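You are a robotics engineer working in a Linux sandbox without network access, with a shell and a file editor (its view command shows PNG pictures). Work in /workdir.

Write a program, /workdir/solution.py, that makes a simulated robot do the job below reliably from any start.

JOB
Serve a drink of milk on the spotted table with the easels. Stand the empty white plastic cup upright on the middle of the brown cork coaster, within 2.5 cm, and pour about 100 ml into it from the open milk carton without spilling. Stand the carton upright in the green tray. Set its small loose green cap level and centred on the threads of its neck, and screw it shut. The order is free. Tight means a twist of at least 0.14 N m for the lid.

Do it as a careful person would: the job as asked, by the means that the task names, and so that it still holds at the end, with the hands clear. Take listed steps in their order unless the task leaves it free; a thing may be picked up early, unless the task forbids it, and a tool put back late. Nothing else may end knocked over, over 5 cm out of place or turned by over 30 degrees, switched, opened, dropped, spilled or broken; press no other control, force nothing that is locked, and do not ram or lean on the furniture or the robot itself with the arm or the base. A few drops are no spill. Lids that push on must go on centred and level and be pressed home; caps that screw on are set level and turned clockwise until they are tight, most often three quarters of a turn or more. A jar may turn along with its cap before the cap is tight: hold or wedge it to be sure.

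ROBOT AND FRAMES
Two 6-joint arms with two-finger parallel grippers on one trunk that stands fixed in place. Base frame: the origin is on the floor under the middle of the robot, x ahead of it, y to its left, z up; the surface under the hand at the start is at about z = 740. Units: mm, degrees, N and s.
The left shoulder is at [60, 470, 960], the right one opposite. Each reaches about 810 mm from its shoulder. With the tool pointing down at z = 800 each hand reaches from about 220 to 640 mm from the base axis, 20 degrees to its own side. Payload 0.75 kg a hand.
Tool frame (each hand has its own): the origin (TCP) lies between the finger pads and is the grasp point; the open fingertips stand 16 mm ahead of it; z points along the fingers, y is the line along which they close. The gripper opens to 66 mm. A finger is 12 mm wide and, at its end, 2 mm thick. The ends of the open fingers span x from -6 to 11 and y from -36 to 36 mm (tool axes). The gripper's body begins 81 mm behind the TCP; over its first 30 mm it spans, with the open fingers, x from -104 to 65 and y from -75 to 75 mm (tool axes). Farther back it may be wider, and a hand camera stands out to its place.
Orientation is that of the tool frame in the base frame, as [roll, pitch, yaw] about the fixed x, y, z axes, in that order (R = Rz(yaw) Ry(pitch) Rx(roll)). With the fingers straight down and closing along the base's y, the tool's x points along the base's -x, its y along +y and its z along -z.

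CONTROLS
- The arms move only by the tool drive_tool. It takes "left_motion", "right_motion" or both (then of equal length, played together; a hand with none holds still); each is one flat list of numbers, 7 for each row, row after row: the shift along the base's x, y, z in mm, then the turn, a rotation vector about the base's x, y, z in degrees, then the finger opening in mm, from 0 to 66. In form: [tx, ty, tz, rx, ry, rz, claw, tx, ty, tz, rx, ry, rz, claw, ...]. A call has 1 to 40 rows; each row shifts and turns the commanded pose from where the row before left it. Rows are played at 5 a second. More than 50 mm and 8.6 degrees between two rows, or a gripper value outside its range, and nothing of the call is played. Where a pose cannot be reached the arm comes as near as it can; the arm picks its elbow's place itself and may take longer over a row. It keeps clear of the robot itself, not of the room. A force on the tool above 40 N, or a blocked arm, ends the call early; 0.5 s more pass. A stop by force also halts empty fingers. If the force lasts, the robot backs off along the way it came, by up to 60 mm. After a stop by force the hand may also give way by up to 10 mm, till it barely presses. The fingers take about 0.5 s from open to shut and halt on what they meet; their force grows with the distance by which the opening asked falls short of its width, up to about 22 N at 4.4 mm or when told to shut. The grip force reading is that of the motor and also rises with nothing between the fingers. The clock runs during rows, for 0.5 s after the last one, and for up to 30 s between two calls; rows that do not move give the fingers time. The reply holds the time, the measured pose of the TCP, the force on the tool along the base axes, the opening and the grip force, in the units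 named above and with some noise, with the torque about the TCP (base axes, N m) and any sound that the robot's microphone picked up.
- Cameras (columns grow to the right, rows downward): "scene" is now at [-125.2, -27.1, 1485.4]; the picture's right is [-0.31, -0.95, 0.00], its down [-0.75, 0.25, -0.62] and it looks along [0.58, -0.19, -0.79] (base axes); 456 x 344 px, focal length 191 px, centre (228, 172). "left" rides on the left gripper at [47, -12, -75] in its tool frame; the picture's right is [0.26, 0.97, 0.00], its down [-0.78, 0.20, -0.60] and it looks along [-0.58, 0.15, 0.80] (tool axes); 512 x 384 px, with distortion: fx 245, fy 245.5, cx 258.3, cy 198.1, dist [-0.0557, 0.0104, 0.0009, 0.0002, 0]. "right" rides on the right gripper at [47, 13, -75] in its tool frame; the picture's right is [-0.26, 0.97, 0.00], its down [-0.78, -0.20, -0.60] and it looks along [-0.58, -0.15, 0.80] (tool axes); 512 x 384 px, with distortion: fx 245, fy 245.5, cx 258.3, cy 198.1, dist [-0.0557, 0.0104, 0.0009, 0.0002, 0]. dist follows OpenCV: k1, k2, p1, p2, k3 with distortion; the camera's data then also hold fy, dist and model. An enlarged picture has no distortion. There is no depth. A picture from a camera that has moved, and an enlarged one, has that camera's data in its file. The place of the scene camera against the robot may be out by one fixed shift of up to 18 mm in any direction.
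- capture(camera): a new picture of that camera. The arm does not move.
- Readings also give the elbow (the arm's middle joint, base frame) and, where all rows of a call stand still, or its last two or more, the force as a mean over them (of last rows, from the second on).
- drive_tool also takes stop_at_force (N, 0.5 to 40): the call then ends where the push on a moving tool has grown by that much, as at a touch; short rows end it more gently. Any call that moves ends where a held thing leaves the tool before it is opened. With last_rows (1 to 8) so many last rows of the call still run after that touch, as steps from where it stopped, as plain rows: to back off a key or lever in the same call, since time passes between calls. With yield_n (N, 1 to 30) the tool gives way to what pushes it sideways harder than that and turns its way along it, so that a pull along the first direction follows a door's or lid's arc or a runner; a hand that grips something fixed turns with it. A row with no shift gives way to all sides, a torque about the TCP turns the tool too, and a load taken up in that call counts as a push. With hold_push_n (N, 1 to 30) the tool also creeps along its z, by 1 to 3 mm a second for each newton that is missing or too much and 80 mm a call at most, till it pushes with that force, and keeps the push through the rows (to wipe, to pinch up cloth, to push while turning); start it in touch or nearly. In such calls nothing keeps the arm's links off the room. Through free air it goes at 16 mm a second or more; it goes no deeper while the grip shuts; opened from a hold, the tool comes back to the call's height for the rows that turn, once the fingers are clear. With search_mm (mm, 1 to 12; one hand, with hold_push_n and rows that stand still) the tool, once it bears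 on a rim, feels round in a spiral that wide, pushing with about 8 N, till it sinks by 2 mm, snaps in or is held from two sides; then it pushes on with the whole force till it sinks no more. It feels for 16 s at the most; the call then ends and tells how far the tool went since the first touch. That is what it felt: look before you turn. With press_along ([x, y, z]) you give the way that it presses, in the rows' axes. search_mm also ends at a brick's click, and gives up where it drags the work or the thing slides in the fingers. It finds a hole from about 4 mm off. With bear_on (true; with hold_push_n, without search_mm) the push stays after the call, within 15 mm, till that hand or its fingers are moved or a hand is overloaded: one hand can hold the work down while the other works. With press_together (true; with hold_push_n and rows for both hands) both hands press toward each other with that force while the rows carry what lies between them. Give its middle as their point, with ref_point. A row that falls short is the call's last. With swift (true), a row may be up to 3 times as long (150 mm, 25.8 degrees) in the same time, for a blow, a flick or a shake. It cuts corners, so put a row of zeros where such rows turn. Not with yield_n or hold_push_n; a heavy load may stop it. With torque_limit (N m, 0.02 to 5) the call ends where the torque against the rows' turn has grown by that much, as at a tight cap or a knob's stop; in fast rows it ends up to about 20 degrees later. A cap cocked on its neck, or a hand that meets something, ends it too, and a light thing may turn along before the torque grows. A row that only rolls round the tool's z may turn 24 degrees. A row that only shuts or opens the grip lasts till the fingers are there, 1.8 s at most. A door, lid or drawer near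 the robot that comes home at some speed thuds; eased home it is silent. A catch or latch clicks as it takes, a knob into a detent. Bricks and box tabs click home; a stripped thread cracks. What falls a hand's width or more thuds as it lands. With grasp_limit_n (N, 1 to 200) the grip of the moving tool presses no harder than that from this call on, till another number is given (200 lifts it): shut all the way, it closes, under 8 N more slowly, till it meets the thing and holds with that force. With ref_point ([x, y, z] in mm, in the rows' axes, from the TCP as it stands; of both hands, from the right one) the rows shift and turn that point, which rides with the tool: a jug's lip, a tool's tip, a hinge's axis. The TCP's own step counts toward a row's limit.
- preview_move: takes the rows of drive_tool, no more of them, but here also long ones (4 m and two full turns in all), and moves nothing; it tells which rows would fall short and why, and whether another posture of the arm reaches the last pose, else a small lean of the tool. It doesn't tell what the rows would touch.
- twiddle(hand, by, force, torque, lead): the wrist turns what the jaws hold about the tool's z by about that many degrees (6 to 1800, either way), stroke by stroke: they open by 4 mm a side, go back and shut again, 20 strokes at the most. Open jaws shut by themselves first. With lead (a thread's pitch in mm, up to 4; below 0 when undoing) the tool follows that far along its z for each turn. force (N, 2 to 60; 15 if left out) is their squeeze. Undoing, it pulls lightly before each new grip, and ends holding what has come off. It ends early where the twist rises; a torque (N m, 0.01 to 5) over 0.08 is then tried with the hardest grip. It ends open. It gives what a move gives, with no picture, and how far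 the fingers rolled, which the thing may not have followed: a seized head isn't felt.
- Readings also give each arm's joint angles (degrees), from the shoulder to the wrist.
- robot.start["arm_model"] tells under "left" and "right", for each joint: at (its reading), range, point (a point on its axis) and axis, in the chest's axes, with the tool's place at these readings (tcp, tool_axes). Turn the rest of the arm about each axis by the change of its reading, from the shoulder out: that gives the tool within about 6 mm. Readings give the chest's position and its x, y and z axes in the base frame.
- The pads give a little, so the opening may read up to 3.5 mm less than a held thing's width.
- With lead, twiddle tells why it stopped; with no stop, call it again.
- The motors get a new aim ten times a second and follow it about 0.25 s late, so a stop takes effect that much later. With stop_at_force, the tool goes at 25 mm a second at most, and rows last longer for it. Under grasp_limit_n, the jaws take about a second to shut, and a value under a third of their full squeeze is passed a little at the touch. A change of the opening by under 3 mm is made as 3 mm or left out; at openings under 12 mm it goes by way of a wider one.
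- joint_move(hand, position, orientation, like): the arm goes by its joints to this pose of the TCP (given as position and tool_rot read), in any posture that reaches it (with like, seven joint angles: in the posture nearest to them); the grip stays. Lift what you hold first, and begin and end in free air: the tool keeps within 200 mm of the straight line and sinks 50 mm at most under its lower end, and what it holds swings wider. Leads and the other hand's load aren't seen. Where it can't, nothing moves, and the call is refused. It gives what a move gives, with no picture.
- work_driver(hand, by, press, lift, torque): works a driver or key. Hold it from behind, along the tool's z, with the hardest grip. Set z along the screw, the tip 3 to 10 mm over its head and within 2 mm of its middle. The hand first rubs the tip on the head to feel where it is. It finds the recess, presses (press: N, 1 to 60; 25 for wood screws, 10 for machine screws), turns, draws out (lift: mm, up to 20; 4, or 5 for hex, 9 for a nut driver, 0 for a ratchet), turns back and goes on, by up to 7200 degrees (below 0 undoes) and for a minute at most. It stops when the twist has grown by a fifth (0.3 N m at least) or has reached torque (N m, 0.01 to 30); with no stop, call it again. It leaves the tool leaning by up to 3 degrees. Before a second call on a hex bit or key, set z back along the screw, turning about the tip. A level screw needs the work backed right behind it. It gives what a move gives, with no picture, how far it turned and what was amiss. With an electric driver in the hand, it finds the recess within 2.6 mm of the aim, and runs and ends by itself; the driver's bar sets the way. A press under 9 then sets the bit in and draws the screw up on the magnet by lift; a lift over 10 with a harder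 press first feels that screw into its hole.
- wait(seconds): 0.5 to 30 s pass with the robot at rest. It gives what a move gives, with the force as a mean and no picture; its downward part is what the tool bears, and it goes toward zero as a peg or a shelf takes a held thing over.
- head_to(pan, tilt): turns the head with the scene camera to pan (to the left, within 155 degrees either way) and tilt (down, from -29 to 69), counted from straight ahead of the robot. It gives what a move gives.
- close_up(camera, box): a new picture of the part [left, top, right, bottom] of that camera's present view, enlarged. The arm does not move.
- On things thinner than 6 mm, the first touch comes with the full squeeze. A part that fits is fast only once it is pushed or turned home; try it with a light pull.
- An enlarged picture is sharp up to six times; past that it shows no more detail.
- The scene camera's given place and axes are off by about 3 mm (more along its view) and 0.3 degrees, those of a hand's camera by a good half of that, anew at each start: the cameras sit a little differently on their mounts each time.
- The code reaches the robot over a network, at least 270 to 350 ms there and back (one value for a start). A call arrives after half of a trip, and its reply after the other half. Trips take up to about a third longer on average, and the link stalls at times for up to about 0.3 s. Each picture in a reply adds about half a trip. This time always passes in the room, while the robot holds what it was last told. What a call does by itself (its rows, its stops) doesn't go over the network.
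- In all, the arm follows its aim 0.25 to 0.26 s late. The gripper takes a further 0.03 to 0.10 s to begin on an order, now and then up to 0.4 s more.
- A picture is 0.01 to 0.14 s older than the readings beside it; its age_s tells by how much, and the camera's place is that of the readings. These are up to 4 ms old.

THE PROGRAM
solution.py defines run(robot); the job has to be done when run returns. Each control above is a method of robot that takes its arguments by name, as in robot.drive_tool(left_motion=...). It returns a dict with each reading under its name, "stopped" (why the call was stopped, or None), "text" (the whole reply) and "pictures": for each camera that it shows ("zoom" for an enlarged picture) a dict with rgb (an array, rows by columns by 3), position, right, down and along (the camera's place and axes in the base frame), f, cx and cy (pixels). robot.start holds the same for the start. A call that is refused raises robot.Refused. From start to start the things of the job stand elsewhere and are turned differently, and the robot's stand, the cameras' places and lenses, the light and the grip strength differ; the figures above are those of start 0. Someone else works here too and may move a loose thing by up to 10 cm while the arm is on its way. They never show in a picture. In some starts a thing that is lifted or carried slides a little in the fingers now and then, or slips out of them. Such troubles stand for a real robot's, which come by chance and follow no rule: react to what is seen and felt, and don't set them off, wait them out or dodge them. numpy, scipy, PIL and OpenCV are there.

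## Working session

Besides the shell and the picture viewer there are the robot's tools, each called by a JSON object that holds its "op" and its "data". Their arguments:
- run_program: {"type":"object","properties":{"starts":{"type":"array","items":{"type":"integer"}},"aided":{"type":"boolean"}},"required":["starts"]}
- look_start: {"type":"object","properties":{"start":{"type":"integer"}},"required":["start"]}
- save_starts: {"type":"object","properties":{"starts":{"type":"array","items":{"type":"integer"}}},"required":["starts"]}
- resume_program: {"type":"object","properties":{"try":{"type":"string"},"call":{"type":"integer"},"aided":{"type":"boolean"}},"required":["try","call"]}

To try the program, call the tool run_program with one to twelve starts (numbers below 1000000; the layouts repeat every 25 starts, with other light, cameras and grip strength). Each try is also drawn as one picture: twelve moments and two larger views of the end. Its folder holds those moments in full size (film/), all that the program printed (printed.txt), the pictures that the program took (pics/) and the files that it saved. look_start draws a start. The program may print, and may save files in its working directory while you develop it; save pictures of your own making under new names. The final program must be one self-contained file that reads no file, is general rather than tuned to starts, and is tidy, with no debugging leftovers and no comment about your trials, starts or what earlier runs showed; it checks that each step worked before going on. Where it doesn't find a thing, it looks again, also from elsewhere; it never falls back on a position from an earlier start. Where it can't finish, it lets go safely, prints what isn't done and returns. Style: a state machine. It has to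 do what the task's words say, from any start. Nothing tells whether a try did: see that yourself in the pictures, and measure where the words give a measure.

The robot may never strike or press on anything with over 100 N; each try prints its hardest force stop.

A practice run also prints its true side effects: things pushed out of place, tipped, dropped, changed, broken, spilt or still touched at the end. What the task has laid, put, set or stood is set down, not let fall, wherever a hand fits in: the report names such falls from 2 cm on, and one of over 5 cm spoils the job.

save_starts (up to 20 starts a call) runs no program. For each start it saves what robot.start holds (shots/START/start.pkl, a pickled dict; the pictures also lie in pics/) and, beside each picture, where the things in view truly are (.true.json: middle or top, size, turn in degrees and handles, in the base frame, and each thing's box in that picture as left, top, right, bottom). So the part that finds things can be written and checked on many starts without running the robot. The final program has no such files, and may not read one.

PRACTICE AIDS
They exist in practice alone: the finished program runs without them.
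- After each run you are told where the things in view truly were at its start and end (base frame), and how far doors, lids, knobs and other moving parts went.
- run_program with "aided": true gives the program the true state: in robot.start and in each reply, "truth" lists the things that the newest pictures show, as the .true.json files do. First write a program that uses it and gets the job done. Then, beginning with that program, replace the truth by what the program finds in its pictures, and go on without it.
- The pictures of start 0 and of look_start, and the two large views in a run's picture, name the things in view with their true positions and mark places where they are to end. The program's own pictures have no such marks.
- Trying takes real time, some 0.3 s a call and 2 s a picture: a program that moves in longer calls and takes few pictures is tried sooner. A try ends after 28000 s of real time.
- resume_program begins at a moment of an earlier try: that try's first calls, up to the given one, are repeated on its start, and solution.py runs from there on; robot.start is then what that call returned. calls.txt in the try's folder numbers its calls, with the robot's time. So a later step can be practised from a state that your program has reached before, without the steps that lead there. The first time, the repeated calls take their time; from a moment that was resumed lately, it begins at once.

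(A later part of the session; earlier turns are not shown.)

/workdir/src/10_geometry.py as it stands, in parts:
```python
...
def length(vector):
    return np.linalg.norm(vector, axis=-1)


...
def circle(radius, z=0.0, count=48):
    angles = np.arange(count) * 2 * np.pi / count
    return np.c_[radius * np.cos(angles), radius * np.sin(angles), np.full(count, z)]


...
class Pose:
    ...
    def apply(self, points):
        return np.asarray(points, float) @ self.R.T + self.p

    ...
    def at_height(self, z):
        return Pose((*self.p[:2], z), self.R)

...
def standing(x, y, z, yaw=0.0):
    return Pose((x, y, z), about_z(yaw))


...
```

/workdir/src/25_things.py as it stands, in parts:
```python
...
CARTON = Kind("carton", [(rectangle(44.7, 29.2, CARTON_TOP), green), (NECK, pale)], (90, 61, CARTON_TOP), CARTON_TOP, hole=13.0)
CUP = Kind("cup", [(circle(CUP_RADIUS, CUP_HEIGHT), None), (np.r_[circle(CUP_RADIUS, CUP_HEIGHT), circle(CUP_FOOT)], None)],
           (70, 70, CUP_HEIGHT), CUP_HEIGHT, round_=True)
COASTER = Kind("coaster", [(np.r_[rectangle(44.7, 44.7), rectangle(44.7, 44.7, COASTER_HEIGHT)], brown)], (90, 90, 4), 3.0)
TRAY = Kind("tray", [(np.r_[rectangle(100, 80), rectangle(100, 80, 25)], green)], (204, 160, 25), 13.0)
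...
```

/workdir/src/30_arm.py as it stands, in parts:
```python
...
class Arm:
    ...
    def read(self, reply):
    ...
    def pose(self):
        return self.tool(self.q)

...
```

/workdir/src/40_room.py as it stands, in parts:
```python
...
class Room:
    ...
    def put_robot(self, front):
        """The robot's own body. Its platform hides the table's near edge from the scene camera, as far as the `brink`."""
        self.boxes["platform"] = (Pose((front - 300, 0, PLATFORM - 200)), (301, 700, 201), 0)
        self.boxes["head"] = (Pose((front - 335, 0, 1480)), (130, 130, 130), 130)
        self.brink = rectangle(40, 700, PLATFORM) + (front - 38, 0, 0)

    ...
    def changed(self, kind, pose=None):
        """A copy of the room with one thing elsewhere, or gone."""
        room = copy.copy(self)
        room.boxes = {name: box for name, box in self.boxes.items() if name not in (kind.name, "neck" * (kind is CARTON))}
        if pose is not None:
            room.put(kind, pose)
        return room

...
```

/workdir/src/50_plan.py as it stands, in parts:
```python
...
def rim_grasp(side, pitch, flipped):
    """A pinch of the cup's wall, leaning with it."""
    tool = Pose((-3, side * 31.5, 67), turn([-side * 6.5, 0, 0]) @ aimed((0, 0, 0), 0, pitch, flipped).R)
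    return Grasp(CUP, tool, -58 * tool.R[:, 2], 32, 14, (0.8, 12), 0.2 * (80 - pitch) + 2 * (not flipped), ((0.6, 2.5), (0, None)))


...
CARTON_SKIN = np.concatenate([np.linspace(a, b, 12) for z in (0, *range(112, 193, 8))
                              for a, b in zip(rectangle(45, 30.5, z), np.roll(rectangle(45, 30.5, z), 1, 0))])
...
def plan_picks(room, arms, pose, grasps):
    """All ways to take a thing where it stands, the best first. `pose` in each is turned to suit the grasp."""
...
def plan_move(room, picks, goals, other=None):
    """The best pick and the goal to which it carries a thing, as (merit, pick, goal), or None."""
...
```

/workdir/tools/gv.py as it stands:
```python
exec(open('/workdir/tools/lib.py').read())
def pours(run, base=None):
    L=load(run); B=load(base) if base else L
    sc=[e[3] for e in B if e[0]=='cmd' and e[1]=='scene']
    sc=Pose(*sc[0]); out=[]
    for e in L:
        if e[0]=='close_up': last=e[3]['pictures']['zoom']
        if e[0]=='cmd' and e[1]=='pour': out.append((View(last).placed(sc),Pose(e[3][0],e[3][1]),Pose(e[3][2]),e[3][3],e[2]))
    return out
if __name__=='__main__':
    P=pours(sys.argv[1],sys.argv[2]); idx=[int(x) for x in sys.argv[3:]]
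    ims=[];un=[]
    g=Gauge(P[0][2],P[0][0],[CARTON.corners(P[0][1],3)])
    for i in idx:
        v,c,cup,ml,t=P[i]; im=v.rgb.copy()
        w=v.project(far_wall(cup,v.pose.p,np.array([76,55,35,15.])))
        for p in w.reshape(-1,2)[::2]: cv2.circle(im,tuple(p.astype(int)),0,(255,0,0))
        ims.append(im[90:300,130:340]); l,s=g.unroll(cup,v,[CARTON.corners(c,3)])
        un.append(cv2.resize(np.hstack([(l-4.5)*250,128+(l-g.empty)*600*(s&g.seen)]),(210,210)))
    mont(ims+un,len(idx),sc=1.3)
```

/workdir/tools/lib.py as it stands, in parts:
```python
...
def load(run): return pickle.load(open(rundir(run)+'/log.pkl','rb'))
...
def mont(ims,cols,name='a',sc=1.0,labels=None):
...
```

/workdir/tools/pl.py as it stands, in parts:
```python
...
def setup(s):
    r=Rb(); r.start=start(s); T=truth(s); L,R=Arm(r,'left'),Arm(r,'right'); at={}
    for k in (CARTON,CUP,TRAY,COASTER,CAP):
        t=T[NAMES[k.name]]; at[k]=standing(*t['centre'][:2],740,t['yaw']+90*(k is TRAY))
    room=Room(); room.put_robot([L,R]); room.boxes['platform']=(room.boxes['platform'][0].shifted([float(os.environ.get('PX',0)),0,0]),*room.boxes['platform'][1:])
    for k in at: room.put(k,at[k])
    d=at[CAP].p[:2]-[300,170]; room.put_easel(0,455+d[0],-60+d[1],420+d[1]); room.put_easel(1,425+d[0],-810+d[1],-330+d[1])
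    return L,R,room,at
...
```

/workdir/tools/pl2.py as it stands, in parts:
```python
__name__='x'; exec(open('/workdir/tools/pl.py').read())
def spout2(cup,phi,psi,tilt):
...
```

View /workdir/view/a.png

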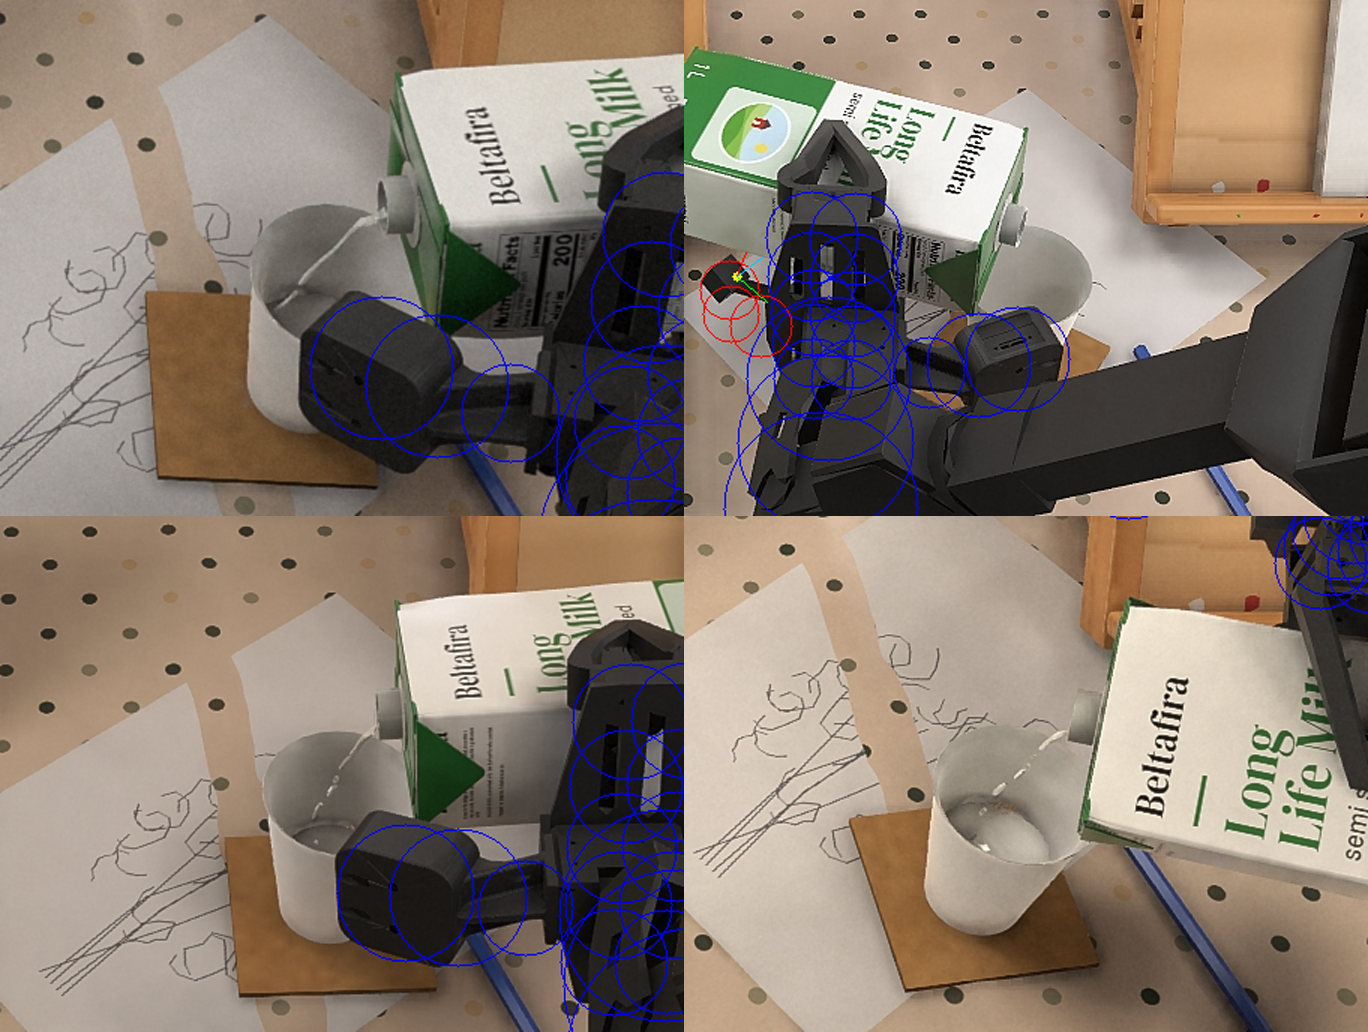

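```bash
cd /workdir; cat tools/pl.py
```

```text
exec(open('/workdir/tools/lib.py').read())
sys.path.insert(0,'/workdir/tools'); from truth import truth,start
NAMES=dict(carton='long life milk carton',cup='plastic cup',coaster='cork coaster back',tray='finished work tray',cap='lid')
import os
class Rb: pass
L0=load('015'); SC=View([p for p in pics(L0) if p[2]=='scene'][1][3])
def setup(s):
    r=Rb(); r.start=start(s); T=truth(s); L,R=Arm(r,'left'),Arm(r,'right'); at={}
    for k in (CARTON,CUP,TRAY,COASTER,CAP):
        t=T[NAMES[k.name]]; at[k]=standing(*t['centre'][:2],740,t['yaw']+90*(k is TRAY))
    room=Room(); room.put_robot([L,R]); room.boxes['platform']=(room.boxes['platform'][0].shifted([float(os.environ.get('PX',0)),0,0]),*room.boxes['platform'][1:])
    for k in at: room.put(k,at[k])
    d=at[CAP].p[:2]-[300,170]; room.put_easel(0,455+d[0],-60+d[1],420+d[1]); room.put_easel(1,425+d[0],-810+d[1],-330+d[1])
    return L,R,room,at
def ds(p): return f'{p.arm.side[0]} g{[G.index(p.grasp) for G in (TOP_GRASPS,SIDE_GRASPS,RIM_GRASPS,CAP_GRASPS) if p.grasp in G][0]} y{p.pose.yaw:.0f} m{p.merit:.0f}'
def gname(g): return [n+str(G.index(g)) for n,G in zip('TSRC',(TOP_GRASPS,SIDE_GRASPS,RIM_GRASPS,CAP_GRASPS)) if g in G][0]
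def ds(p): return f'{p.arm.side[0]}{gname(p.grasp)} y{p.pose.yaw:.0f} m{p.merit:.0f} q2={p.at[2]:.0f}'
if __name__=='__main__':
  for s in map(int,sys.argv[1:]) if len(sys.argv)>1 else range(25):
    L,R,room,at=setup(s); t0=time.time(); cup=at[COASTER].at_height(744); txt=''
    def cupmove(): return plan_move(room,plan_picks(room,[R,L],at[CUP],RIM_GRASPS),lambda p:[standing(*cup.p,p.yaw+a) for a in (0,-40,40)])
    for i in range(3):
        m=cupmove(); sv=plan_serving(room,R,[at[CARTON]],cup,SC)
        txt+=f' [cup {m and (round(m[0]),ds(m[1]))} serve {sv and (round(sv[0]),ds(sv[1]))}]'
        if m and sv and min(m[0],sv[0])>GOOD-4*i: break
        mv=plan_staging(room,[R,L],at,cup,SC)
        if not mv: txt+=' NO STAGING'; break
        c=plan_carry(room.changed(CARTON),mv[1].arm,mv[1].at,CARTON,mv[1].grasp.tool,mv[2])
        at[CARTON]=mv[2]; room=room.changed(CARTON,mv[2])
        txt+=f' stage {mv[0]:.0f} {ds(mv[1])} {"SLIDE" if c.slide else ""} -> {(mv[2].p-at[TRAY].p).round()}'
    if sv:
        p=sv[1]; room=room.changed(CUP,cup).changed(CARTON); at[CUP]=cup; hold=p.grasp.tool
        w=plan_way_to_pour(room,R,p.at,hold,cup,plan_pours(room,R,hold,cup,SC)); R.read_q=w[1].ready; R.load=Load(p.grasp,hold,None)
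        txt+=f' pour h{w[1].heading} s{w[1].side} m{w[1].merit:.0f}+{w[1].bonus:.1f} c{w[2].merit:.0f} {"SLIDE" if w[2].slide else ""}'
        L.read_q=L.postures(aimed(Hands.PARKING['left'],0,90))[0]; t1=time.time()
        pickle.dump(({k.name:v for k,v in at.items()},room,R.read_q,SIDE_GRASPS.index(p.grasp),w[1]),open(f'/tmp/stand_{s}.pkl','wb'))
        oth=np.r_[R.balls(R.q,60),np.c_[(R.tool(R.q)@hold.inverse()).apply(surface(CARTON)),np.full(len(surface(CARTON)),5.)]]
        cm=plan_move(room,plan_picks(room,[L],at[CAP],CAP_GRASPS),lambda _:waiting_places(at[TRAY])[::2],oth)
        txt+=f' CAP {cm and (round(cm[0]),ds(cm[1]))} {time.time()-t1:.0f}s'; t1=time.time()
        if cm: L.read_q=plan_carry(room.changed(CAP),L,cm[1].at,CAP,cm[1].grasp.tool,cm[2],oth).end
        room=room.changed(CAP)
        b=plan_standing(room,[R,L],at[TRAY],R.q,p.grasp,hold,L.balls(L.q,26))
        if b:
            c=best_of(plan_carry(room.changed(CARTON,b[2]),L,L.q,CAP,CAP_GRASPS[0].tool,g,R.balls(b[1].end,60)) for g in over_neck(b[2])); txt+=f' seat {c and round(c.merit)}'
        txt+=f' stand {b and (round(b[0]),(b[2].p-at[TRAY].p)[:2].round(),round(b[2].yaw),round(b[1].end[2]))} {time.time()-t1:.0f}s'
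    print(s,txt,f'{time.time()-t0:.0f}s',flush=True)
```

```bash
cd /workdir; python - <<'E'
import re
s=open('tools/pl.py').read()
s=re.sub(r"room.put_robot\(\[L,R\]\);.*\n","room.put_robot(177+float(os.environ.get('PX',0)))\n",s)
open('tools/pl.py','w').write(s)
E
cat > /tmp/rim.py <<'E'
exec(open('/workdir/tools/pl.py').read().split("if __name__")[0])
for s in range(25):
    L,R,room,at=setup(s); cup=at[COASTER].at_height(744); txt=''
    room=room.changed(CARTON,standing(*(at[TRAY].p[:2]+(-18,-15)),744,75))
    for pitch in (80,72,62):
        G=[rim_grasp(a,pitch,f) for a in (1,-1) for f in (True,False)]
        m=plan_move(room,plan_picks(room,[R,L],at[CUP],G),lambda p:[standing(*cup.p,p.yaw+a) for a in (0,-40,40)])
        txt+=f' {pitch}: {m and (round(m[0]),m[1].arm.side[0],G.index(m[1].grasp),round(m[1].pose.yaw))}'
    print(s,txt,flush=True)
E
python /tmp/rim.py; grep -h -o "pick .* RIM_GRASPS\[.\]" runs/03*/debug.txt runs/04*/debug.txt | sort | uniq -c
```

```text
0  80: (18, 'r', 0, -3) 72: (18, 'r', 0, -3) 62: (18, 'r', 0, -23)
1  80: (18, 'r', 2, -14) 72: (18, 'r', 2, 6) 62: (18, 'r', 2, 6)
2  80: (18, 'r', 2, -50) 72: (18, 'r', 0, 130) 62: (18, 'r', 0, 110)
3  80: (18, 'r', 0, 95) 72: (18, 'r', 0, 75) 62: (18, 'r', 2, -5)
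4  80: (18, 'r', 2, -63) 72: (18, 'r', 0, 17) 62: (18, 'r', 0, 17)
5  80: (18, 'r', 2, -31) 72: (16, 'r', 2, -51) 62: (7, 'r', 0, 9)
6  80: (18, 'r', 2, -69) 72: (18, 'r', 2, -49) 62: (18, 'r', 2, -49)
7  80: (18, 'r', 2, -59) 72: (18, 'r', 2, -59) 62: (18, 'r', 2, -39)
8  80: (18, 'r', 0, 85) 72: (18, 'r', 0, 65) 62: (18, 'r', 2, -35)
9  80: (18, 'r', 0, 89) 72: (18, 'r', 0, 69) 62: (18, 'r', 2, -31)
10  80: (18, 'r', 2, -18) 72: (18, 'r', 2, -18) 62: (18, 'r', 0, 62)
11  80: (18, 'r', 0, 92) 72: (18, 'r', 0, 72) 62: (15, 'r', 2, -8)
12  80: None 72: (17, 'r', 0, 71) 62: (18, 'r', 1, 51)
13  80: (18, 'r', 2, -128) 72: (14, 'r', 2, -108) 62: (15, 'r', 0, -28)
14  80: (18, 'r', 0, 136) 72: (18, 'r', 2, -24) 62: (18, 'r', 2, -24)
15  80: (17, 'r', 0, 88) 72: (16, 'r', 0, 68) 62: (18, 'r', 0, 48)
16  80: (18, 'r', 0, 96) 72: (18, 'r', 0, 76) 62: (18, 'r', 0, 56)
17  80: (18, 'r', 2, -31) 72: (18, 'r', 0, 69) 62: (18, 'r', 2, -11)
18  80: (18, 'r', 0, 85) 72: (18, 'r', 2, -55) 62: (15, 'r', 2, -35)
19  80: (18, 'r', 2, -21) 72: (18, 'r', 2, -1) 62: (18, 'r', 2, -1)
20  80: (18, 'r', 2, -25) 72: (18, 'r', 2, -25) 62: (18, 'r', 2, -25)
21  80: (18, 'r', 2, -28) 72: (18, 'r', 2, -28) 62: (16, 'r', 2, -28)
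22  80: (18, 'r', 2, -86) 72: (18, 'r', 2, -66) 62: (18, 'r', 0, -6)
23  80: (18, 'r', 2, -81) 72: (18, 'r', 0, 19) 62: (18, 'r', 0, 19)
24  80: (18, 'r', 2, -94) 72: (18, 'r', 2, -94) 62: (16, 'r', 0, -14)
     15 pick right RIM_GRASPS[0]
      1 pick right RIM_GRASPS[1]
      6 pick right RIM_GRASPS[2]
     15 pick right RIM_GRASPS[4]
      2 pick right RIM_GRASPS[5]
      1 pick right RIM_GRASPS[6]
```

```bash
cd /workdir; cat > /tmp/tc.py <<'E'
exec(open('/workdir/tools/lib.py').read())
for run in sys.argv[1:]:
    L=load(run); last={}; n=0; print(run)
    for e in L[1:]:
        if e[0]=='cmd': continue
        n+=1
        for t in e[3].get('truth',[]):
            if t['name'] in('plastic cup','cork coaster back'):
                v=(tuple(t['centre']),t['yaw'],t.get('tilt'))
                if t['name'] in last and length(np.array(v[0])-last[t['name']][0])>1.2 or t['name'] not in last:
                    last[t['name']]=v
                    if n>60: print('  ',n,e[0],e[1],t['name'],v)
E
python /tmp/tc.py 044_start24 044_start3 044_start2
```

```text
044_start24
   62 drive_tool set_cup plastic cup ((325.0, -208.0, 792.0), -13.0, 11)
   63 drive_tool set_cup plastic cup ((327.0, -207.0, 789.0), -12.0, 10)
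   66 drive_tool let_go plastic cup ((318.0, -209.0, 786.0), -63.0, 0)
   66 drive_tool let_go cork coaster back ((318.0, -197.0, 742.0), 177.0, 0)
   207 drive_tool pour plastic cup ((318.0, -213.0, 786.0), -63.0, 0)
   207 drive_tool pour cork coaster back ((319.0, -194.0, 742.0), 178.0, 0)
   210 drive_tool pour plastic cup ((318.0, -211.0, 786.0), -63.0, 0)
   213 drive_tool pour plastic cup ((319.0, -212.0, 786.0), -63.0, 0)
   218 close_up pour plastic cup ((318.0, -211.0, 786.0), -63.0, 0)
044_start3
   63 drive_tool let_go plastic cup ((406.0, -246.0, 786.0), 100.0, 0)
   63 drive_tool let_go cork coaster back ((399.0, -240.0, 742.0), 162.0, 0)
   177 capture pour plastic cup ((406.0, -244.0, 786.0), 101.0, 0)
044_start2
   63 drive_tool set_cup plastic cup ((261.0, -182.0, 792.0), -29.0, 2)
   64 drive_tool set_cup plastic cup ((261.0, -183.0, 786.0), -27.0, 2)
   64 drive_tool set_cup cork coaster back ((262.0, -181.0, 742.0), 93.0, 0)
   66 drive_tool let_go plastic cup ((261.0, -182.0, 787.0), -27.0, 2)
   67 drive_tool let_go plastic cup ((265.0, -185.0, 786.0), -39.0, 0)
```

```bash
cd /workdir; grep -E "^\[(20[3-9]|21[0-3]) " runs/044_start24/debug.txt | cut -c1-170; cat > /tmp/f.py <<'E'
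exec(open('/workdir/tools/gv.py').read().split("if __name__")[0])
P=pours('044_start24')
mont([P[i][0].rgb[40:320,80:400] for i in (20,21,22,23)],4,sc=1.25,labels=[round(P[i][4]) for i in (20,21,22,23)])
for i in (20,21,22,23):
    v,c,cup,ml,t=P[i]; pts=c.apply(CARTON_SKIN)-cup.p; rim=circle(35,83); print(t,length(pts[:,None]-rim).min())
E
python /tmp/f.py
```

```text
[203 376]   fit CARTON g sh 0.53 d [-1.6  0.2 -1.1  0.1 -0.2 -0.5] mid [ 308.9 -314.   882.6] -2 94 true ([316.0, -318.0, 887.0], 178.0, 95)
[203 376]   fit CARTON g sh 0.53 d [-1.5  6.1 -1.9  0.1 -0.2 -0.5] mid [ 309.  -314.1  882.3] -2 94 true ([316.0, -318.0, 887.0], 178.0, 95)
[203 376]   fit CARTON g sh 0.48 d [-0.8 -6.2  0.4  0.1 -0.2 -0.6] mid [ 309.9 -313.4  883.4] -2 94 true ([316.0, -318.0, 887.0], 178.0, 95)
[203 376]   fit CARTON g sh 0.12 d [-0.1 -0.5 -0.  -0.1 -0.  -0.1] mid [ 309.8 -327.7  884.4] -1 95 true ([316.0, -318.0, 887.0], 178.0, 95)
[203 376]   fit CARTON g sh 0.09 d [-0.8 -5.7  0.3  0.   0.   0.1] mid [ 308.6 -305.9  882.7] -1 94 true ([316.0, -318.0, 887.0], 178.0, 95)
[203 376]   fit CARTON g sh 0.08 d [ 0.6 -0.5  0.5  0.1  0.  -0. ] mid [ 310.3 -334.7  885.7] -1 94 true ([316.0, -318.0, 887.0], 178.0, 95)
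[203 376]   refit 0.53 [0.3 0.7 0.3]
[203 376]   TILT 94.1 94.5 ml 11.4
[204 380]   go r [ 300.5 -316.8  886.4] gap [-0.1  1.1 -0.7 -0.1  0.2 -0.1] calls 1 open 60.3 F [ 1.1 -2.1 -5.7]
[205 380]   fit CARTON_BODY loadpou sh 0.28 d [-2.5  0.1  0.7 -0.3 -0.1 -1.1] mid [ 308.6 -314.4  885.5] -3 95 true ([316.0, -319.0, 888.0], 178.0, 95)
[205 380]   LEARN [-0.6 -0.1  0.1] [-0.  -1.1  0. ]
[206 380]   fit CARTON g sh 0.59 d [-0.4  0.7 -0.4  0.2 -0.  -0.4] mid [ 308.8 -313.7  885.3] -3 95 true ([316.0, -319.0, 888.0], 178.0, 95)
[206 380]   fit CARTON g sh 0.58 d [-0.1  6.6 -1.2  0.2 -0.  -0.4] mid [ 309.  -313.8  885.1] -3 95 true ([316.0, -319.0, 888.0], 178.0, 95)
[206 380]   fit CARTON g sh 0.58 d [-0.8 -6.1  0.5  0.2 -0.  -0.4] mid [ 308.7 -313.6  885.6] -3 95 true ([316.0, -319.0, 888.0], 178.0, 95)
[206 380]   fit CARTON g sh 0.12 d [ 0.1  0.6 -0.  -0.  -0.  -0. ] mid [ 308.4 -326.8  886.6] -3 95 true ([316.0, -319.0, 888.0], 178.0, 95)
[206 380]   fit CARTON g sh 0.11 d [-1.4 -6.   0.  -0.   0.   0.1] mid [ 307.2 -306.4  884.3] -2 95 true ([316.0, -319.0, 888.0], 178.0, 95)
[206 380]   fit CARTON g sh 0.07 d [ 0.6  0.4  0.4  0.1  0.  -0. ] mid [ 308.8 -333.9  887.8] -3 95 true ([316.0, -319.0, 888.0], 178.0, 95)
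[206 380]   refit 0.59 [ 0.8 -0.4  0.8]
[206 380]   TILT 94.9 95.1 ml 14.9
[207 384]   go r [ 301.1 -316.6  887.4] gap [ 0.3  0.5  0.3  0.2 -0.1  0. ] calls 1 open 60.3 F [-3.1 -3.6 -5.1]
[208 384]   fit CARTON_BODY loadpou sh 0.35 d [-1.5  0.   0.2 -0.2 -0.1 -0.8] mid [ 309.1 -313.8  885.2] -3 96 true ([316.0, -318.0, 888.0], 178.0, 96)
[209 384]   fit CARTON g sh 0.57 d [-0.6  0.8 -0.6  0.2  0.  -0.4] mid [ 309.3 -313.   885.1] -2 96 true ([316.0, -318.0, 888.0], 178.0, 96)
[209 384]   fit CARTON g sh 0.57 d [-0.4  6.6 -1.5  0.2  0.  -0.4] mid [ 309.5 -313.1  884.8] -2 96 true ([316.0, -318.0, 888.0], 178.0, 96)
[209 384]   fit CARTON g sh 0.13 d [-3.  -0.4 -2.1 -0.2  0.   0.3] mid [ 305.6 -307.2  882.2] -2 96 true ([316.0, -318.0, 888.0], 178.0, 96)
[209 384]   fit CARTON g sh 0.18 d [ 4.2  3.   2.4  0.2 -0.1 -0.4] mid [ 314.  -323.6  889.5] -2 96 true ([316.0, -318.0, 888.0], 178.0, 96)
[209 384]   fit CARTON g sh 0.10 d [-1.2 -6.2  0.3 -0.   0.   0.2] mid [ 307.7 -306.   884.1] -2 96 true ([316.0, -318.0, 888.0], 178.0, 96)
[209 384]   fit CARTON g sh 0.05 d [-0.  -0.8  0.2  0.  -0.  -0. ] mid [ 309.  -334.5  887.7] -2 96 true ([316.0, -318.0, 888.0], 178.0, 96)
[209 384]   refit 0.57 [ 0.8 -0.2  0.8]
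[209 384]   TILT 95.9 96.2 ml 0.0
[210 387]   go r [ 301.1 -316.2  888.7] gap [ 0.  -1.  -0.5 -0.1  0.1  0. ] calls 1 open 60.3 F [ 1.8  6.1 -8.2]
[211 387]   fit CARTON_BODY loadpou sh 0.36 d [-1.5  0.   0.2 -0.2 -0.1 -0.8] mid [ 309.5 -312.3  887.2] -3 97 true ([316.0, -316.0, 890.0], 178.0, 97)
[212 387]   fit CARTON g sh 0.57 d [-0.8  0.6 -0.6  0.2 -0.  -0.2] mid [ 309.  -311.6  887.1] -2 97 true ([316.0, -316.0, 890.0], 178.0, 97)
[212 387]   fit CARTON g sh 0.58 d [-0.6  6.5 -1.6  0.2 -0.  -0.3] mid [ 309.2 -311.7  886.9] -2 97 true ([316.0, -316.0, 890.0], 178.0, 97)
[212 387]   fit CARTON g sh 0.10 d [-1.9 -0.3 -1.2 -0.2  0.   0.3] mid [ 307.2 -305.6  885. ] -2 97 true ([316.0, -316.0, 890.0], 178.0, 97)
[212 387]   fit CARTON g sh 0.22 d [ 4.1  3.6  2.1  0.1 -0.1 -0.4] mid [ 314.2 -321.6  891.3] -2 97 true ([316.0, -316.0, 890.0], 178.0, 97)
[212 387]   fit CARTON g sh 0.09 d [-0.8 -6.3  0.6 -0.   0.   0.1] mid [ 308.5 -304.7  886.3] -2 97 true ([316.0, -316.0, 890.0], 178.0, 97)
[212 387]   fit CARTON g sh 0.06 d [-0.3 -1.3  0.  -0.   0.   0. ] mid [ 309.  -333.4  889.8] -2 97 true ([316.0, -316.0, 890.0], 178.0, 97)
[212 387]   refit 0.57 [-0.1 -0.2  0.7]
[212 387]   TILT 97.0 96.9 ml 0.0
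[213 390]   go r [ 301.1 -315.8  890.3] gap [ 0.1 -0.1 -0.2 -0.1  0.   0.2] calls 1 open 60.3 F [-2.  -1.8 -2.9]
376.5 10.864966384287351
379.8 12.590249473067733
383.6 10.567937821332938
387.0 11.36180865521655
```

View /workdir/view/a.png

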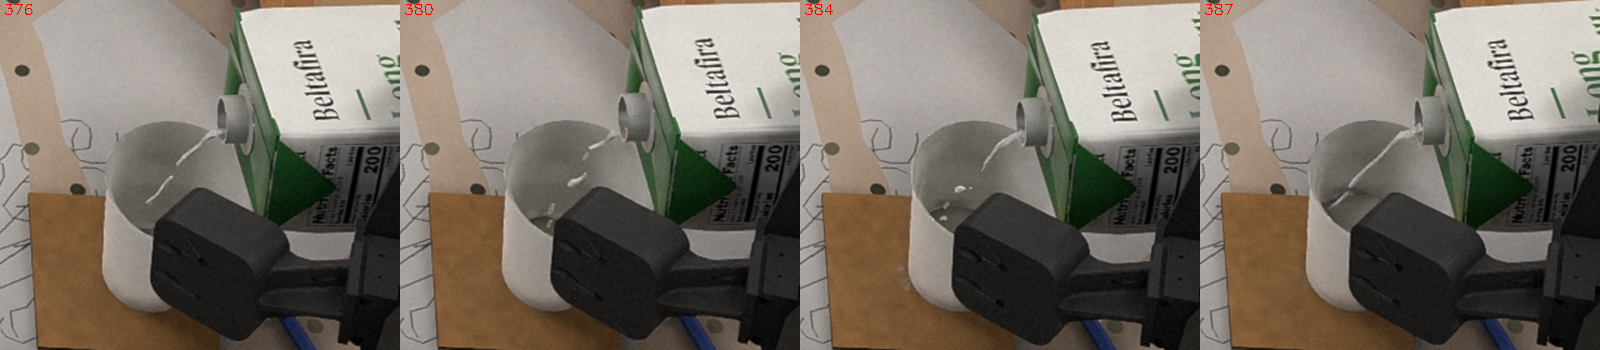

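```bash
cd /workdir; cat src/70_job.py
```

```text
# ---------------------------------------------------------------- the job

class Job(Hands):
    """The state machine. Each state is a method that returns the next one; `choose` goes by what is seen."""

    DRINK, ENOUGH, TIGHT = 100.0, 88.0, 0.22

    def __init__(self, robot):
        super().__init__(robot)
        self.gauge, self.milk, self.goal, self.turned = None, 0.0, None, 0.0
        self.staged = self.served = self.seated = self.shut = False

    def work(self):
        state, visits = self.begin, Counter()
        while state and visits[state] < (60 if state in (self.choose, self.survey, self.recover) else 8):
            visits[state] += 1
            try:
                state = state()
            except Exception as trouble:
                print(f"{state.__name__}: {trouble}")
                visits[state] += 11 * (state in (self.survey, self.recover))
                state = self.recover
        self.wind_up()

    def off_centre(self):
        return length((self.at[CUP].p - self.at[COASTER].p)[:2])

    def holding(self, grasps):
        return next((arm for arm in self.arms if arm.load and arm.load.grasp in grasps), None)

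    def supported(self, arm):
        """Whether a hand's load would stay where it is without the hand."""
        return arm.load.grasp.kind in self.at or arm.load.grasp.kind is CAP and self.seated

    # ---- finding out what is to do

    def begin(self):
        """Ties cameras and arms to the cloth, clears the view, and maps the furniture."""
        pictures = self.robot.start["pictures"]
        if self.scene is None and self.cloth.locate([View(pictures["scene"])], 1.0, 14):
            for arm in self.arms:
                arm.sight(pictures[arm.side], self.cloth)
        for arm in self.arms:
            arm.jump(arm.chain.solve(aimed(self.PARKING[arm.side], 0, 90), arm.q))
        self.robot.head_to(pan=0, tilt=50)
        self.scene = View(self.robot.capture(camera="scene")["pictures"]["scene"])
        views = self.overview()
        located = self.cloth.locate(views, 1.0, 17)
        if located is None:
            raise Trouble("the spotted table is not in view")
        self.scene = self.scene.placed(located[0])
        views = [view.placed(located[0]) for view in views]
        for arm in self.arms:
            if arm.sighted_at is None:
                self.sight(arm)
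        self.furniture = Room()
        self.furniture.put_robot(find_platform(views[0]))
        self.search(CARTON, views)
        for number, easel in enumerate(find_easels(views, self.hiders(CUP, arms=False))):
            self.furniture.put_easel(number, *easel)
        for kind in KINDS[1:]:
            self.search(kind, views)
        for kind in KINDS:
            if kind not in self.at:
                self.look_round(kind)
        return self.choose

    def survey(self):
        """Finds all things anew that no hand holds."""
        self.park()
        held = [arm.load.grasp.kind for arm in self.arms if arm.load]
        for kind in KINDS:
            if kind not in held and not (kind is CAP and self.find_cap_on_neck()) and not self.find(kind):
                self.at.pop(kind, None)
                self.look_round(kind)
        return self.choose

    def find_cap_on_neck(self):
        """Looks whether the cap, once it has left the table, sits on the neck."""
        if CARTON in self.at and (self.seated or CAP not in self.at):
            self.at.pop(CAP, None)
            self.seated = shows_cap(self.zoom_on(CARTON, self.at[CARTON]), self.at[CARTON])
            self.shut &= self.seated
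            if self.seated and not self.shut:
                self.at[CAP] = standing(*self.at[CARTON].apply((NECK_TOP - 6) * UP))
        return self.seated

    def choose(self):
        cup_placed = CUP in self.at and self.off_centre() < (22 if self.milk else 14)
        carton_placed = CARTON in self.at and in_tray(self.at[TRAY], self.at[CARTON], 2)
        arm, has_cap = self.holding(TOP_GRASPS + SIDE_GRASPS), self.holding(CAP_GRASPS)
        if self.holding(RIM_GRASPS):
            return self.set_cup
        if arm and (self.goal or not self.served and (arm.slipping or not cup_placed)):
            return self.put_carton_down()
        if not self.served:
            if arm:
                return self.pour
            return self.stage_carton if not self.staged else self.take_carton if cup_placed else self.take_cup
        if not (self.seated or has_cap):
            return self.take_cap
        if arm:
            if not carton_placed:
                return self.stand_carton
            if self.shut:
                return self.let_go
            return self.take_cap if not has_cap else self.screw_cap if self.seated else self.seat_cap
        if not self.shut:
            return self.take_carton
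        if not cup_placed:
            return self.take_cup
        return None if carton_placed else self.store_carton

    def put_carton_down(self):
        return self.let_go if CARTON in self.at else self.set_carton

    def recover(self):
        """Frees the hands that hold nothing any more, or only a cap that sits on the neck."""
        for arm in self.arms:
            arm.read(self.robot.wait(seconds=0.5))
            if not arm.holds or self.seated and arm.load.grasp.kind is CAP:
                arm.slack = arm.unloaded_slack = np.zeros(6)
                self.release(arm)
        return self.survey if self.furniture else self.begin

    # ---- moving the carton: that clears the cup's way, and turns the carton for the pouring hand

    def stage_carton(self):
        """Moves the carton if that makes it easier to move the cup and to pour."""
        room, cup = self.room, self.at[COASTER].at_height(TABLE + COASTER_HEIGHT)
        plans = [plan_serving(room, self.right, [self.at[CARTON]], cup, self.scene)]
        if self.off_centre() > 14:
            plans.append(self.plan_cup())
        merit = min(plan[0] if plan else 0 for plan in plans) - 5 * (min(map(self.in_sight, (CUP, COASTER))) < 0.8)
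        move = merit < GOOD and plan_staging(room, self.free(), self.at, cup, self.scene)
        if move and move[0] > merit + 2:
            return self.move_carton(move)
        self.staged = True
        return self.choose if merit > LEAST else self.store_carton

    def store_carton(self):
        move = plan_storing(self.room, self.free(), self.at)
        if move is None:
            raise Trouble("no way to move the carton")
        return self.move_carton(move)

    def move_carton(self, move):
        _, pick, self.goal = move
        self.take(pick)
        return self.set_carton

    def free_places(self, load, goal=None):
        """Where a load can be put: at its goal or else where it came from; failing that, in the tray or near by."""
        kind, room = load.grasp.kind, self.room.changed(load.grasp.kind)
        places = [goal or load.origin, *islice(tray_spots(self.at[TRAY], 360), 0, None, 13),
                  *(load.origin.shifted(shift).at_height(TABLE) for shift in circle(90, 0, 8))]
        return [place for place in places if room.floor_gap(place.apply(surface(kind))) > 4]

    def set_carton(self):
        arm = self.holding(TOP_GRASPS + SIDE_GRASPS)
        goal = self.carry_to(arm, self.free_places(arm.load, self.goal))
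        self.still_there(TRAY)
        self.set_down(arm, goal)
        self.staged = True
        return self.let_go

    # ---- the cup

    def cup_goals(self, cup):
        return [standing(*self.at[COASTER].p[:2], TABLE + COASTER_HEIGHT, cup.yaw + swivel) for swivel in (0, -40, 40)]

    def plan_cup(self):
        return plan_move(self.room, plan_picks(self.room, self.free(), self.at[CUP], RIM_GRASPS), self.cup_goals)

    def take_cup(self):
        move = self.plan_cup()
        if (move is None or move[0] < FAIR) and not in_tray(self.at[TRAY], self.at[CARTON]):
            return self.store_carton
        if move is None:
            raise Trouble("no way to move the cup")
        self.take(move[1])
        return self.set_cup

    def set_cup(self):
        arm = self.holding(RIM_GRASPS)
        self.find(COASTER)
        goal = self.carry_to(arm, self.cup_goals(arm.carried))
        self.still_there(COASTER)
        self.set_down(arm, goal)
        return self.let_go

    # ---- the milk

    def take_carton(self):
        """Takes the carton by its sides: to pour from it, or to hold it while it is capped."""
        room, carton = self.room, self.at[CARTON]
        if self.served:
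            picks = plan_picks(room, [self.right], carton, SIDE_GRASPS)[:4]
            plan = best_of(((min(pick.merit, self.capping_prospect(pick)), pick) for pick in picks), FAIR)
        else:
            plan = plan_serving(room, self.right, [carton], self.at[CUP], self.scene)
        if plan is None:
            return self.stage_carton
        self.goal = None
        self.take(plan[1])
        return self.choose

    def capping_prospect(self, pick):
        if in_tray(self.at[TRAY], pick.pose, 2):
            return capping_merit(self.room, self.arms, pick.pose, pick.at)
        plan = plan_standing(self.room, self.arms, self.at[TRAY], pick.at, pick.grasp, pick.grasp.tool, self.other(self.right))
        return plan[0] if plan else 0

    def pour(self):
        arm, room = self.right, self.room.changed(CARTON)
        cup, hold = self.at[CUP], arm.load.hold
        way = plan_way_to_pour(room, arm, arm.q, hold, cup, plan_pours(room, arm, hold, cup, self.scene))
        if way is None:
            self.staged = False
            return self.put_carton_down()
        _, pour, carry = way
        self.carry(arm, carry)
        if not arm.slipping:
            if not self.still_there(CUP):
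                raise Trouble("the cup is not to be seen")
            try:
                self.fill(pour)
            finally:
                if arm.holds:
                    arm.go(*[spout(cup, pour, tilt) @ arm.load.hold for tilt in (FIRST_TILT, READY_TILT)], speed=0.6)
        return self.choose

    def tilt_to(self, pour, tilt, speed=0.4):
        """Tilts the carton over the cup and looks: how it lies in the hand, and how much milk there is."""
        arm, cup = self.right, self.at[CUP]
        arm.go(spout(cup, pour, tilt) @ arm.load.hold, speed=speed)
        self.check_load(arm)
        view = self.zoom(cup.p + 95 * UP, 66)
        self.check_carton(arm, view)
        hiders = [CARTON.corners(arm.carried, 3), *arm.hulls()]
        if tilt <= READY_TILT and not self.milk:
            self.gauge = Gauge(cup, view, hiders)
        return self.gauge.read(cup, view, hiders)

    def fill(self, pour):
        """Tilts on by small steps, keeps the flow to a thin stream, and stops ahead of the mark."""
        tilt, flow = FIRST_TILT, 0.0
        self.tilt_to(pour, READY_TILT)
        while not self.served:
            since = self.right.time
            seen = self.tilt_to(pour, tilt)
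            span = self.right.time - since
            if self.milk:
                surprise = np.clip(seen - self.milk - flow * span, -10, 20) if seen else 0.0
                self.milk, flow = self.milk + flow * span + 0.7 * surprise, max(flow + 0.4 * surprise / span, 0)
            elif seen:
                self.milk, flow = min(seen, 60), np.clip(seen / 7, 4, 8)
            dry = tilt >= LAST_TILT and flow < 0.5
            if self.milk + (0.5 + span / 2) * flow > self.DRINK or dry:
                self.tilt_to(pour, tilt - 14, speed=1.0)
                self.robot.wait(seconds=3)
                self.milk, flow = self.tilt_to(pour, tilt - 14) or self.milk, 0.0
                self.served = self.milk > self.ENOUGH or dry
            else:
                wanted = np.clip((self.DRINK - self.milk) / 7, 3, 5.5)
                step = np.clip(0.5 + 0.2 * (wanted - flow), 0, 1.5) if self.milk else 0.9
                tilt = min(tilt + step, LAST_TILT)

    def stand_carton(self):
        arm = self.right
        if self.left.load:
            self.carry_to(self.left, waiting_places(self.at[TRAY]))
        self.find(TRAY)
        plan = plan_standing(self.room, self.arms, self.at[TRAY], arm.q, arm.load.grasp, arm.load.hold, self.other(arm))
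        if plan is None:
            return self.put_carton_down()
        self.carry(arm, plan[1])
        self.still_there(TRAY)
        self.set_down(arm, plan[2])
        if not self.confirm(CARTON, self.at[CARTON], 0.4):
            self.release(arm)
            raise Trouble("the carton does not stand as it should")
        return self.choose

    # ---- the cap

    def take_cap(self):
        """Takes the cap where it sits on the neck, or from the table before the carton crowds it."""
        if not self.seated and not self.find(CAP):
            raise Trouble("the cap is not to be seen")
        picks = plan_picks(self.room, [self.left], self.at[CAP], CAP_GRASPS)
        if self.seated:
            plan = best_of((pick.merit, pick) for pick in picks)
        else:
            plan = plan_move(self.room, picks, lambda _: waiting_places(self.at[TRAY])[::2], self.other(self.left))
        if plan is None:
            raise Trouble("no way to take the cap")
        self.take(plan[1])
        return self.choose

    def measure_cap(self):
        """Sees cap and neck from two sides; returns the shift that would lay the cap's rim on the neck's."""
        arm = self.left
        views = [self.sight(arm), self.zoom_on(CARTON, self.at[CARTON].shifted(20 * UP))]
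        cap, share = CAP.fit(arm.carried, views, (4, 4, 4, 0.5, 0.5, 0))
        carton, carton_share = CARTON.fit(self.at[CARTON], views, (4, 4, 4, 1, 1, 2), hiders=[CAP.corners(cap)])
        if share < 0.3 or carton_share < 0.3:
            del self.at[CARTON]
            raise Trouble("cap and neck are not both to be seen")
        arm.load, self.at[CARTON] = arm.load._replace(hold=cap.inverse() @ arm.pose), carton
        return carton.apply(NECK_TOP * UP) - cap.p

    def seat_cap(self):
        """Lays the cap on the threads. Where that fails, the carton's place is given up, and it is stood anew."""
        arm = self.left
        self.carry_to(arm, over_neck(self.at[CARTON]))
        level = aimed((0, 0, 0), arm.carried.yaw, 90).R
        for _ in range(4):
            for height in (12, 4):
                arm.go(Pose(self.measure_cap() + arm.pose.p + height * UP, level), speed=0.3, within=0.8)
            arm.lower(9, 3.0)
            miss = self.measure_cap()
            if miss[2] > 2.5 and length(miss[:2]) < 3:
                self.seated, self.turned = True, 0.0
                return self.screw_cap
            arm.go(arm.pose.shifted(14 * UP), speed=0.3)
        del self.at[CARTON]
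        raise Trouble("the cap does not go onto the threads")

    def regrip_cap(self):
        """Takes the seated cap anew, at the full depth and with the wrist turned back."""
        arm = self.left
        arm.relax()
        arm.grip(arm.load.grasp.opening - 6)
        arm.roll(min(arm.read_q[5] - 90, 0))
        if arm.slide > 1.5:
            arm.go(arm.pose.shifted(-arm.slide * UP), speed=0.2, within=0.8)
            arm.load = arm.load._replace(hold=arm.load.grasp.tool)
        arm.grip(0, arm.load.grasp.force)

    def screw_cap(self):
        """Turns the cap until its twist says tight twice running. One that binds at once is cocked, and is set anew."""
        arm, twists = self.left, [0.0, 0.0]
        self.at.pop(CAP, None)
        while min(twists[-2:]) < self.TIGHT and twists[-1] < 1.7 * self.TIGHT:
            if self.turned > 900 or not arm.holds:
                self.seated = False
                raise Trouble("the cap does not get tight")
            travel = arm.read_q[5] - arm.chain.low[5] - 12
            if travel < 10 or arm.slipping:
                self.regrip_cap()
            else:
                step = min(travel, 45 if self.turned < 180 and twists[-1] < 0.1 else 12 if twists[-1] < 0.18 else 7)
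                arm.roll(step)
                self.turned += step
                twists.append(arm.twist)
        if self.turned < 130:
            arm.roll(-self.turned - 30)
            self.seated = False
            raise Trouble("the cap is cocked")
        self.shut = True
        return self.let_go

    # ---- the end

    def let_go(self):
        for arm in self.arms[::-1]:
            if arm.load and self.supported(arm):
                arm.relax()
                self.release(arm)
        self.goal = None
        return self.survey

    def wind_up(self):
        """Puts down what is still held, and tells what is not done."""
        for arm in sorted(self.arms, key=lambda arm: arm.holds and not self.supported(arm)):
            try:
                if arm.holds and not self.supported(arm):
                    self.set_down(arm, self.carry_to(arm, self.free_places(arm.load)))
                self.release(arm)
                self.hover(arm, self.PARKING[arm.side])
            except Exception as trouble:
                print(f"the {arm.side} hand could not be freed: {trouble}")
        known = self.at.keys()
        done = {"the cup is not on the coaster": {CUP, COASTER} <= known and self.off_centre() < 25,
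                f"the cup holds only {self.milk:.0f} ml": self.milk > self.ENOUGH,
                "the carton is not in the tray": {CARTON, TRAY} <= known and in_tray(self.at[TRAY], self.at[CARTON]),
                "the cap is not screwed on": self.shut}
        missing = [words for words, true in done.items() if not true]
        print("Not done: " + "; ".join(missing) if missing else f"Done: {self.milk:.0f} ml served, carton shut and in the tray.")


def run(robot):
    Job(robot).work()
```

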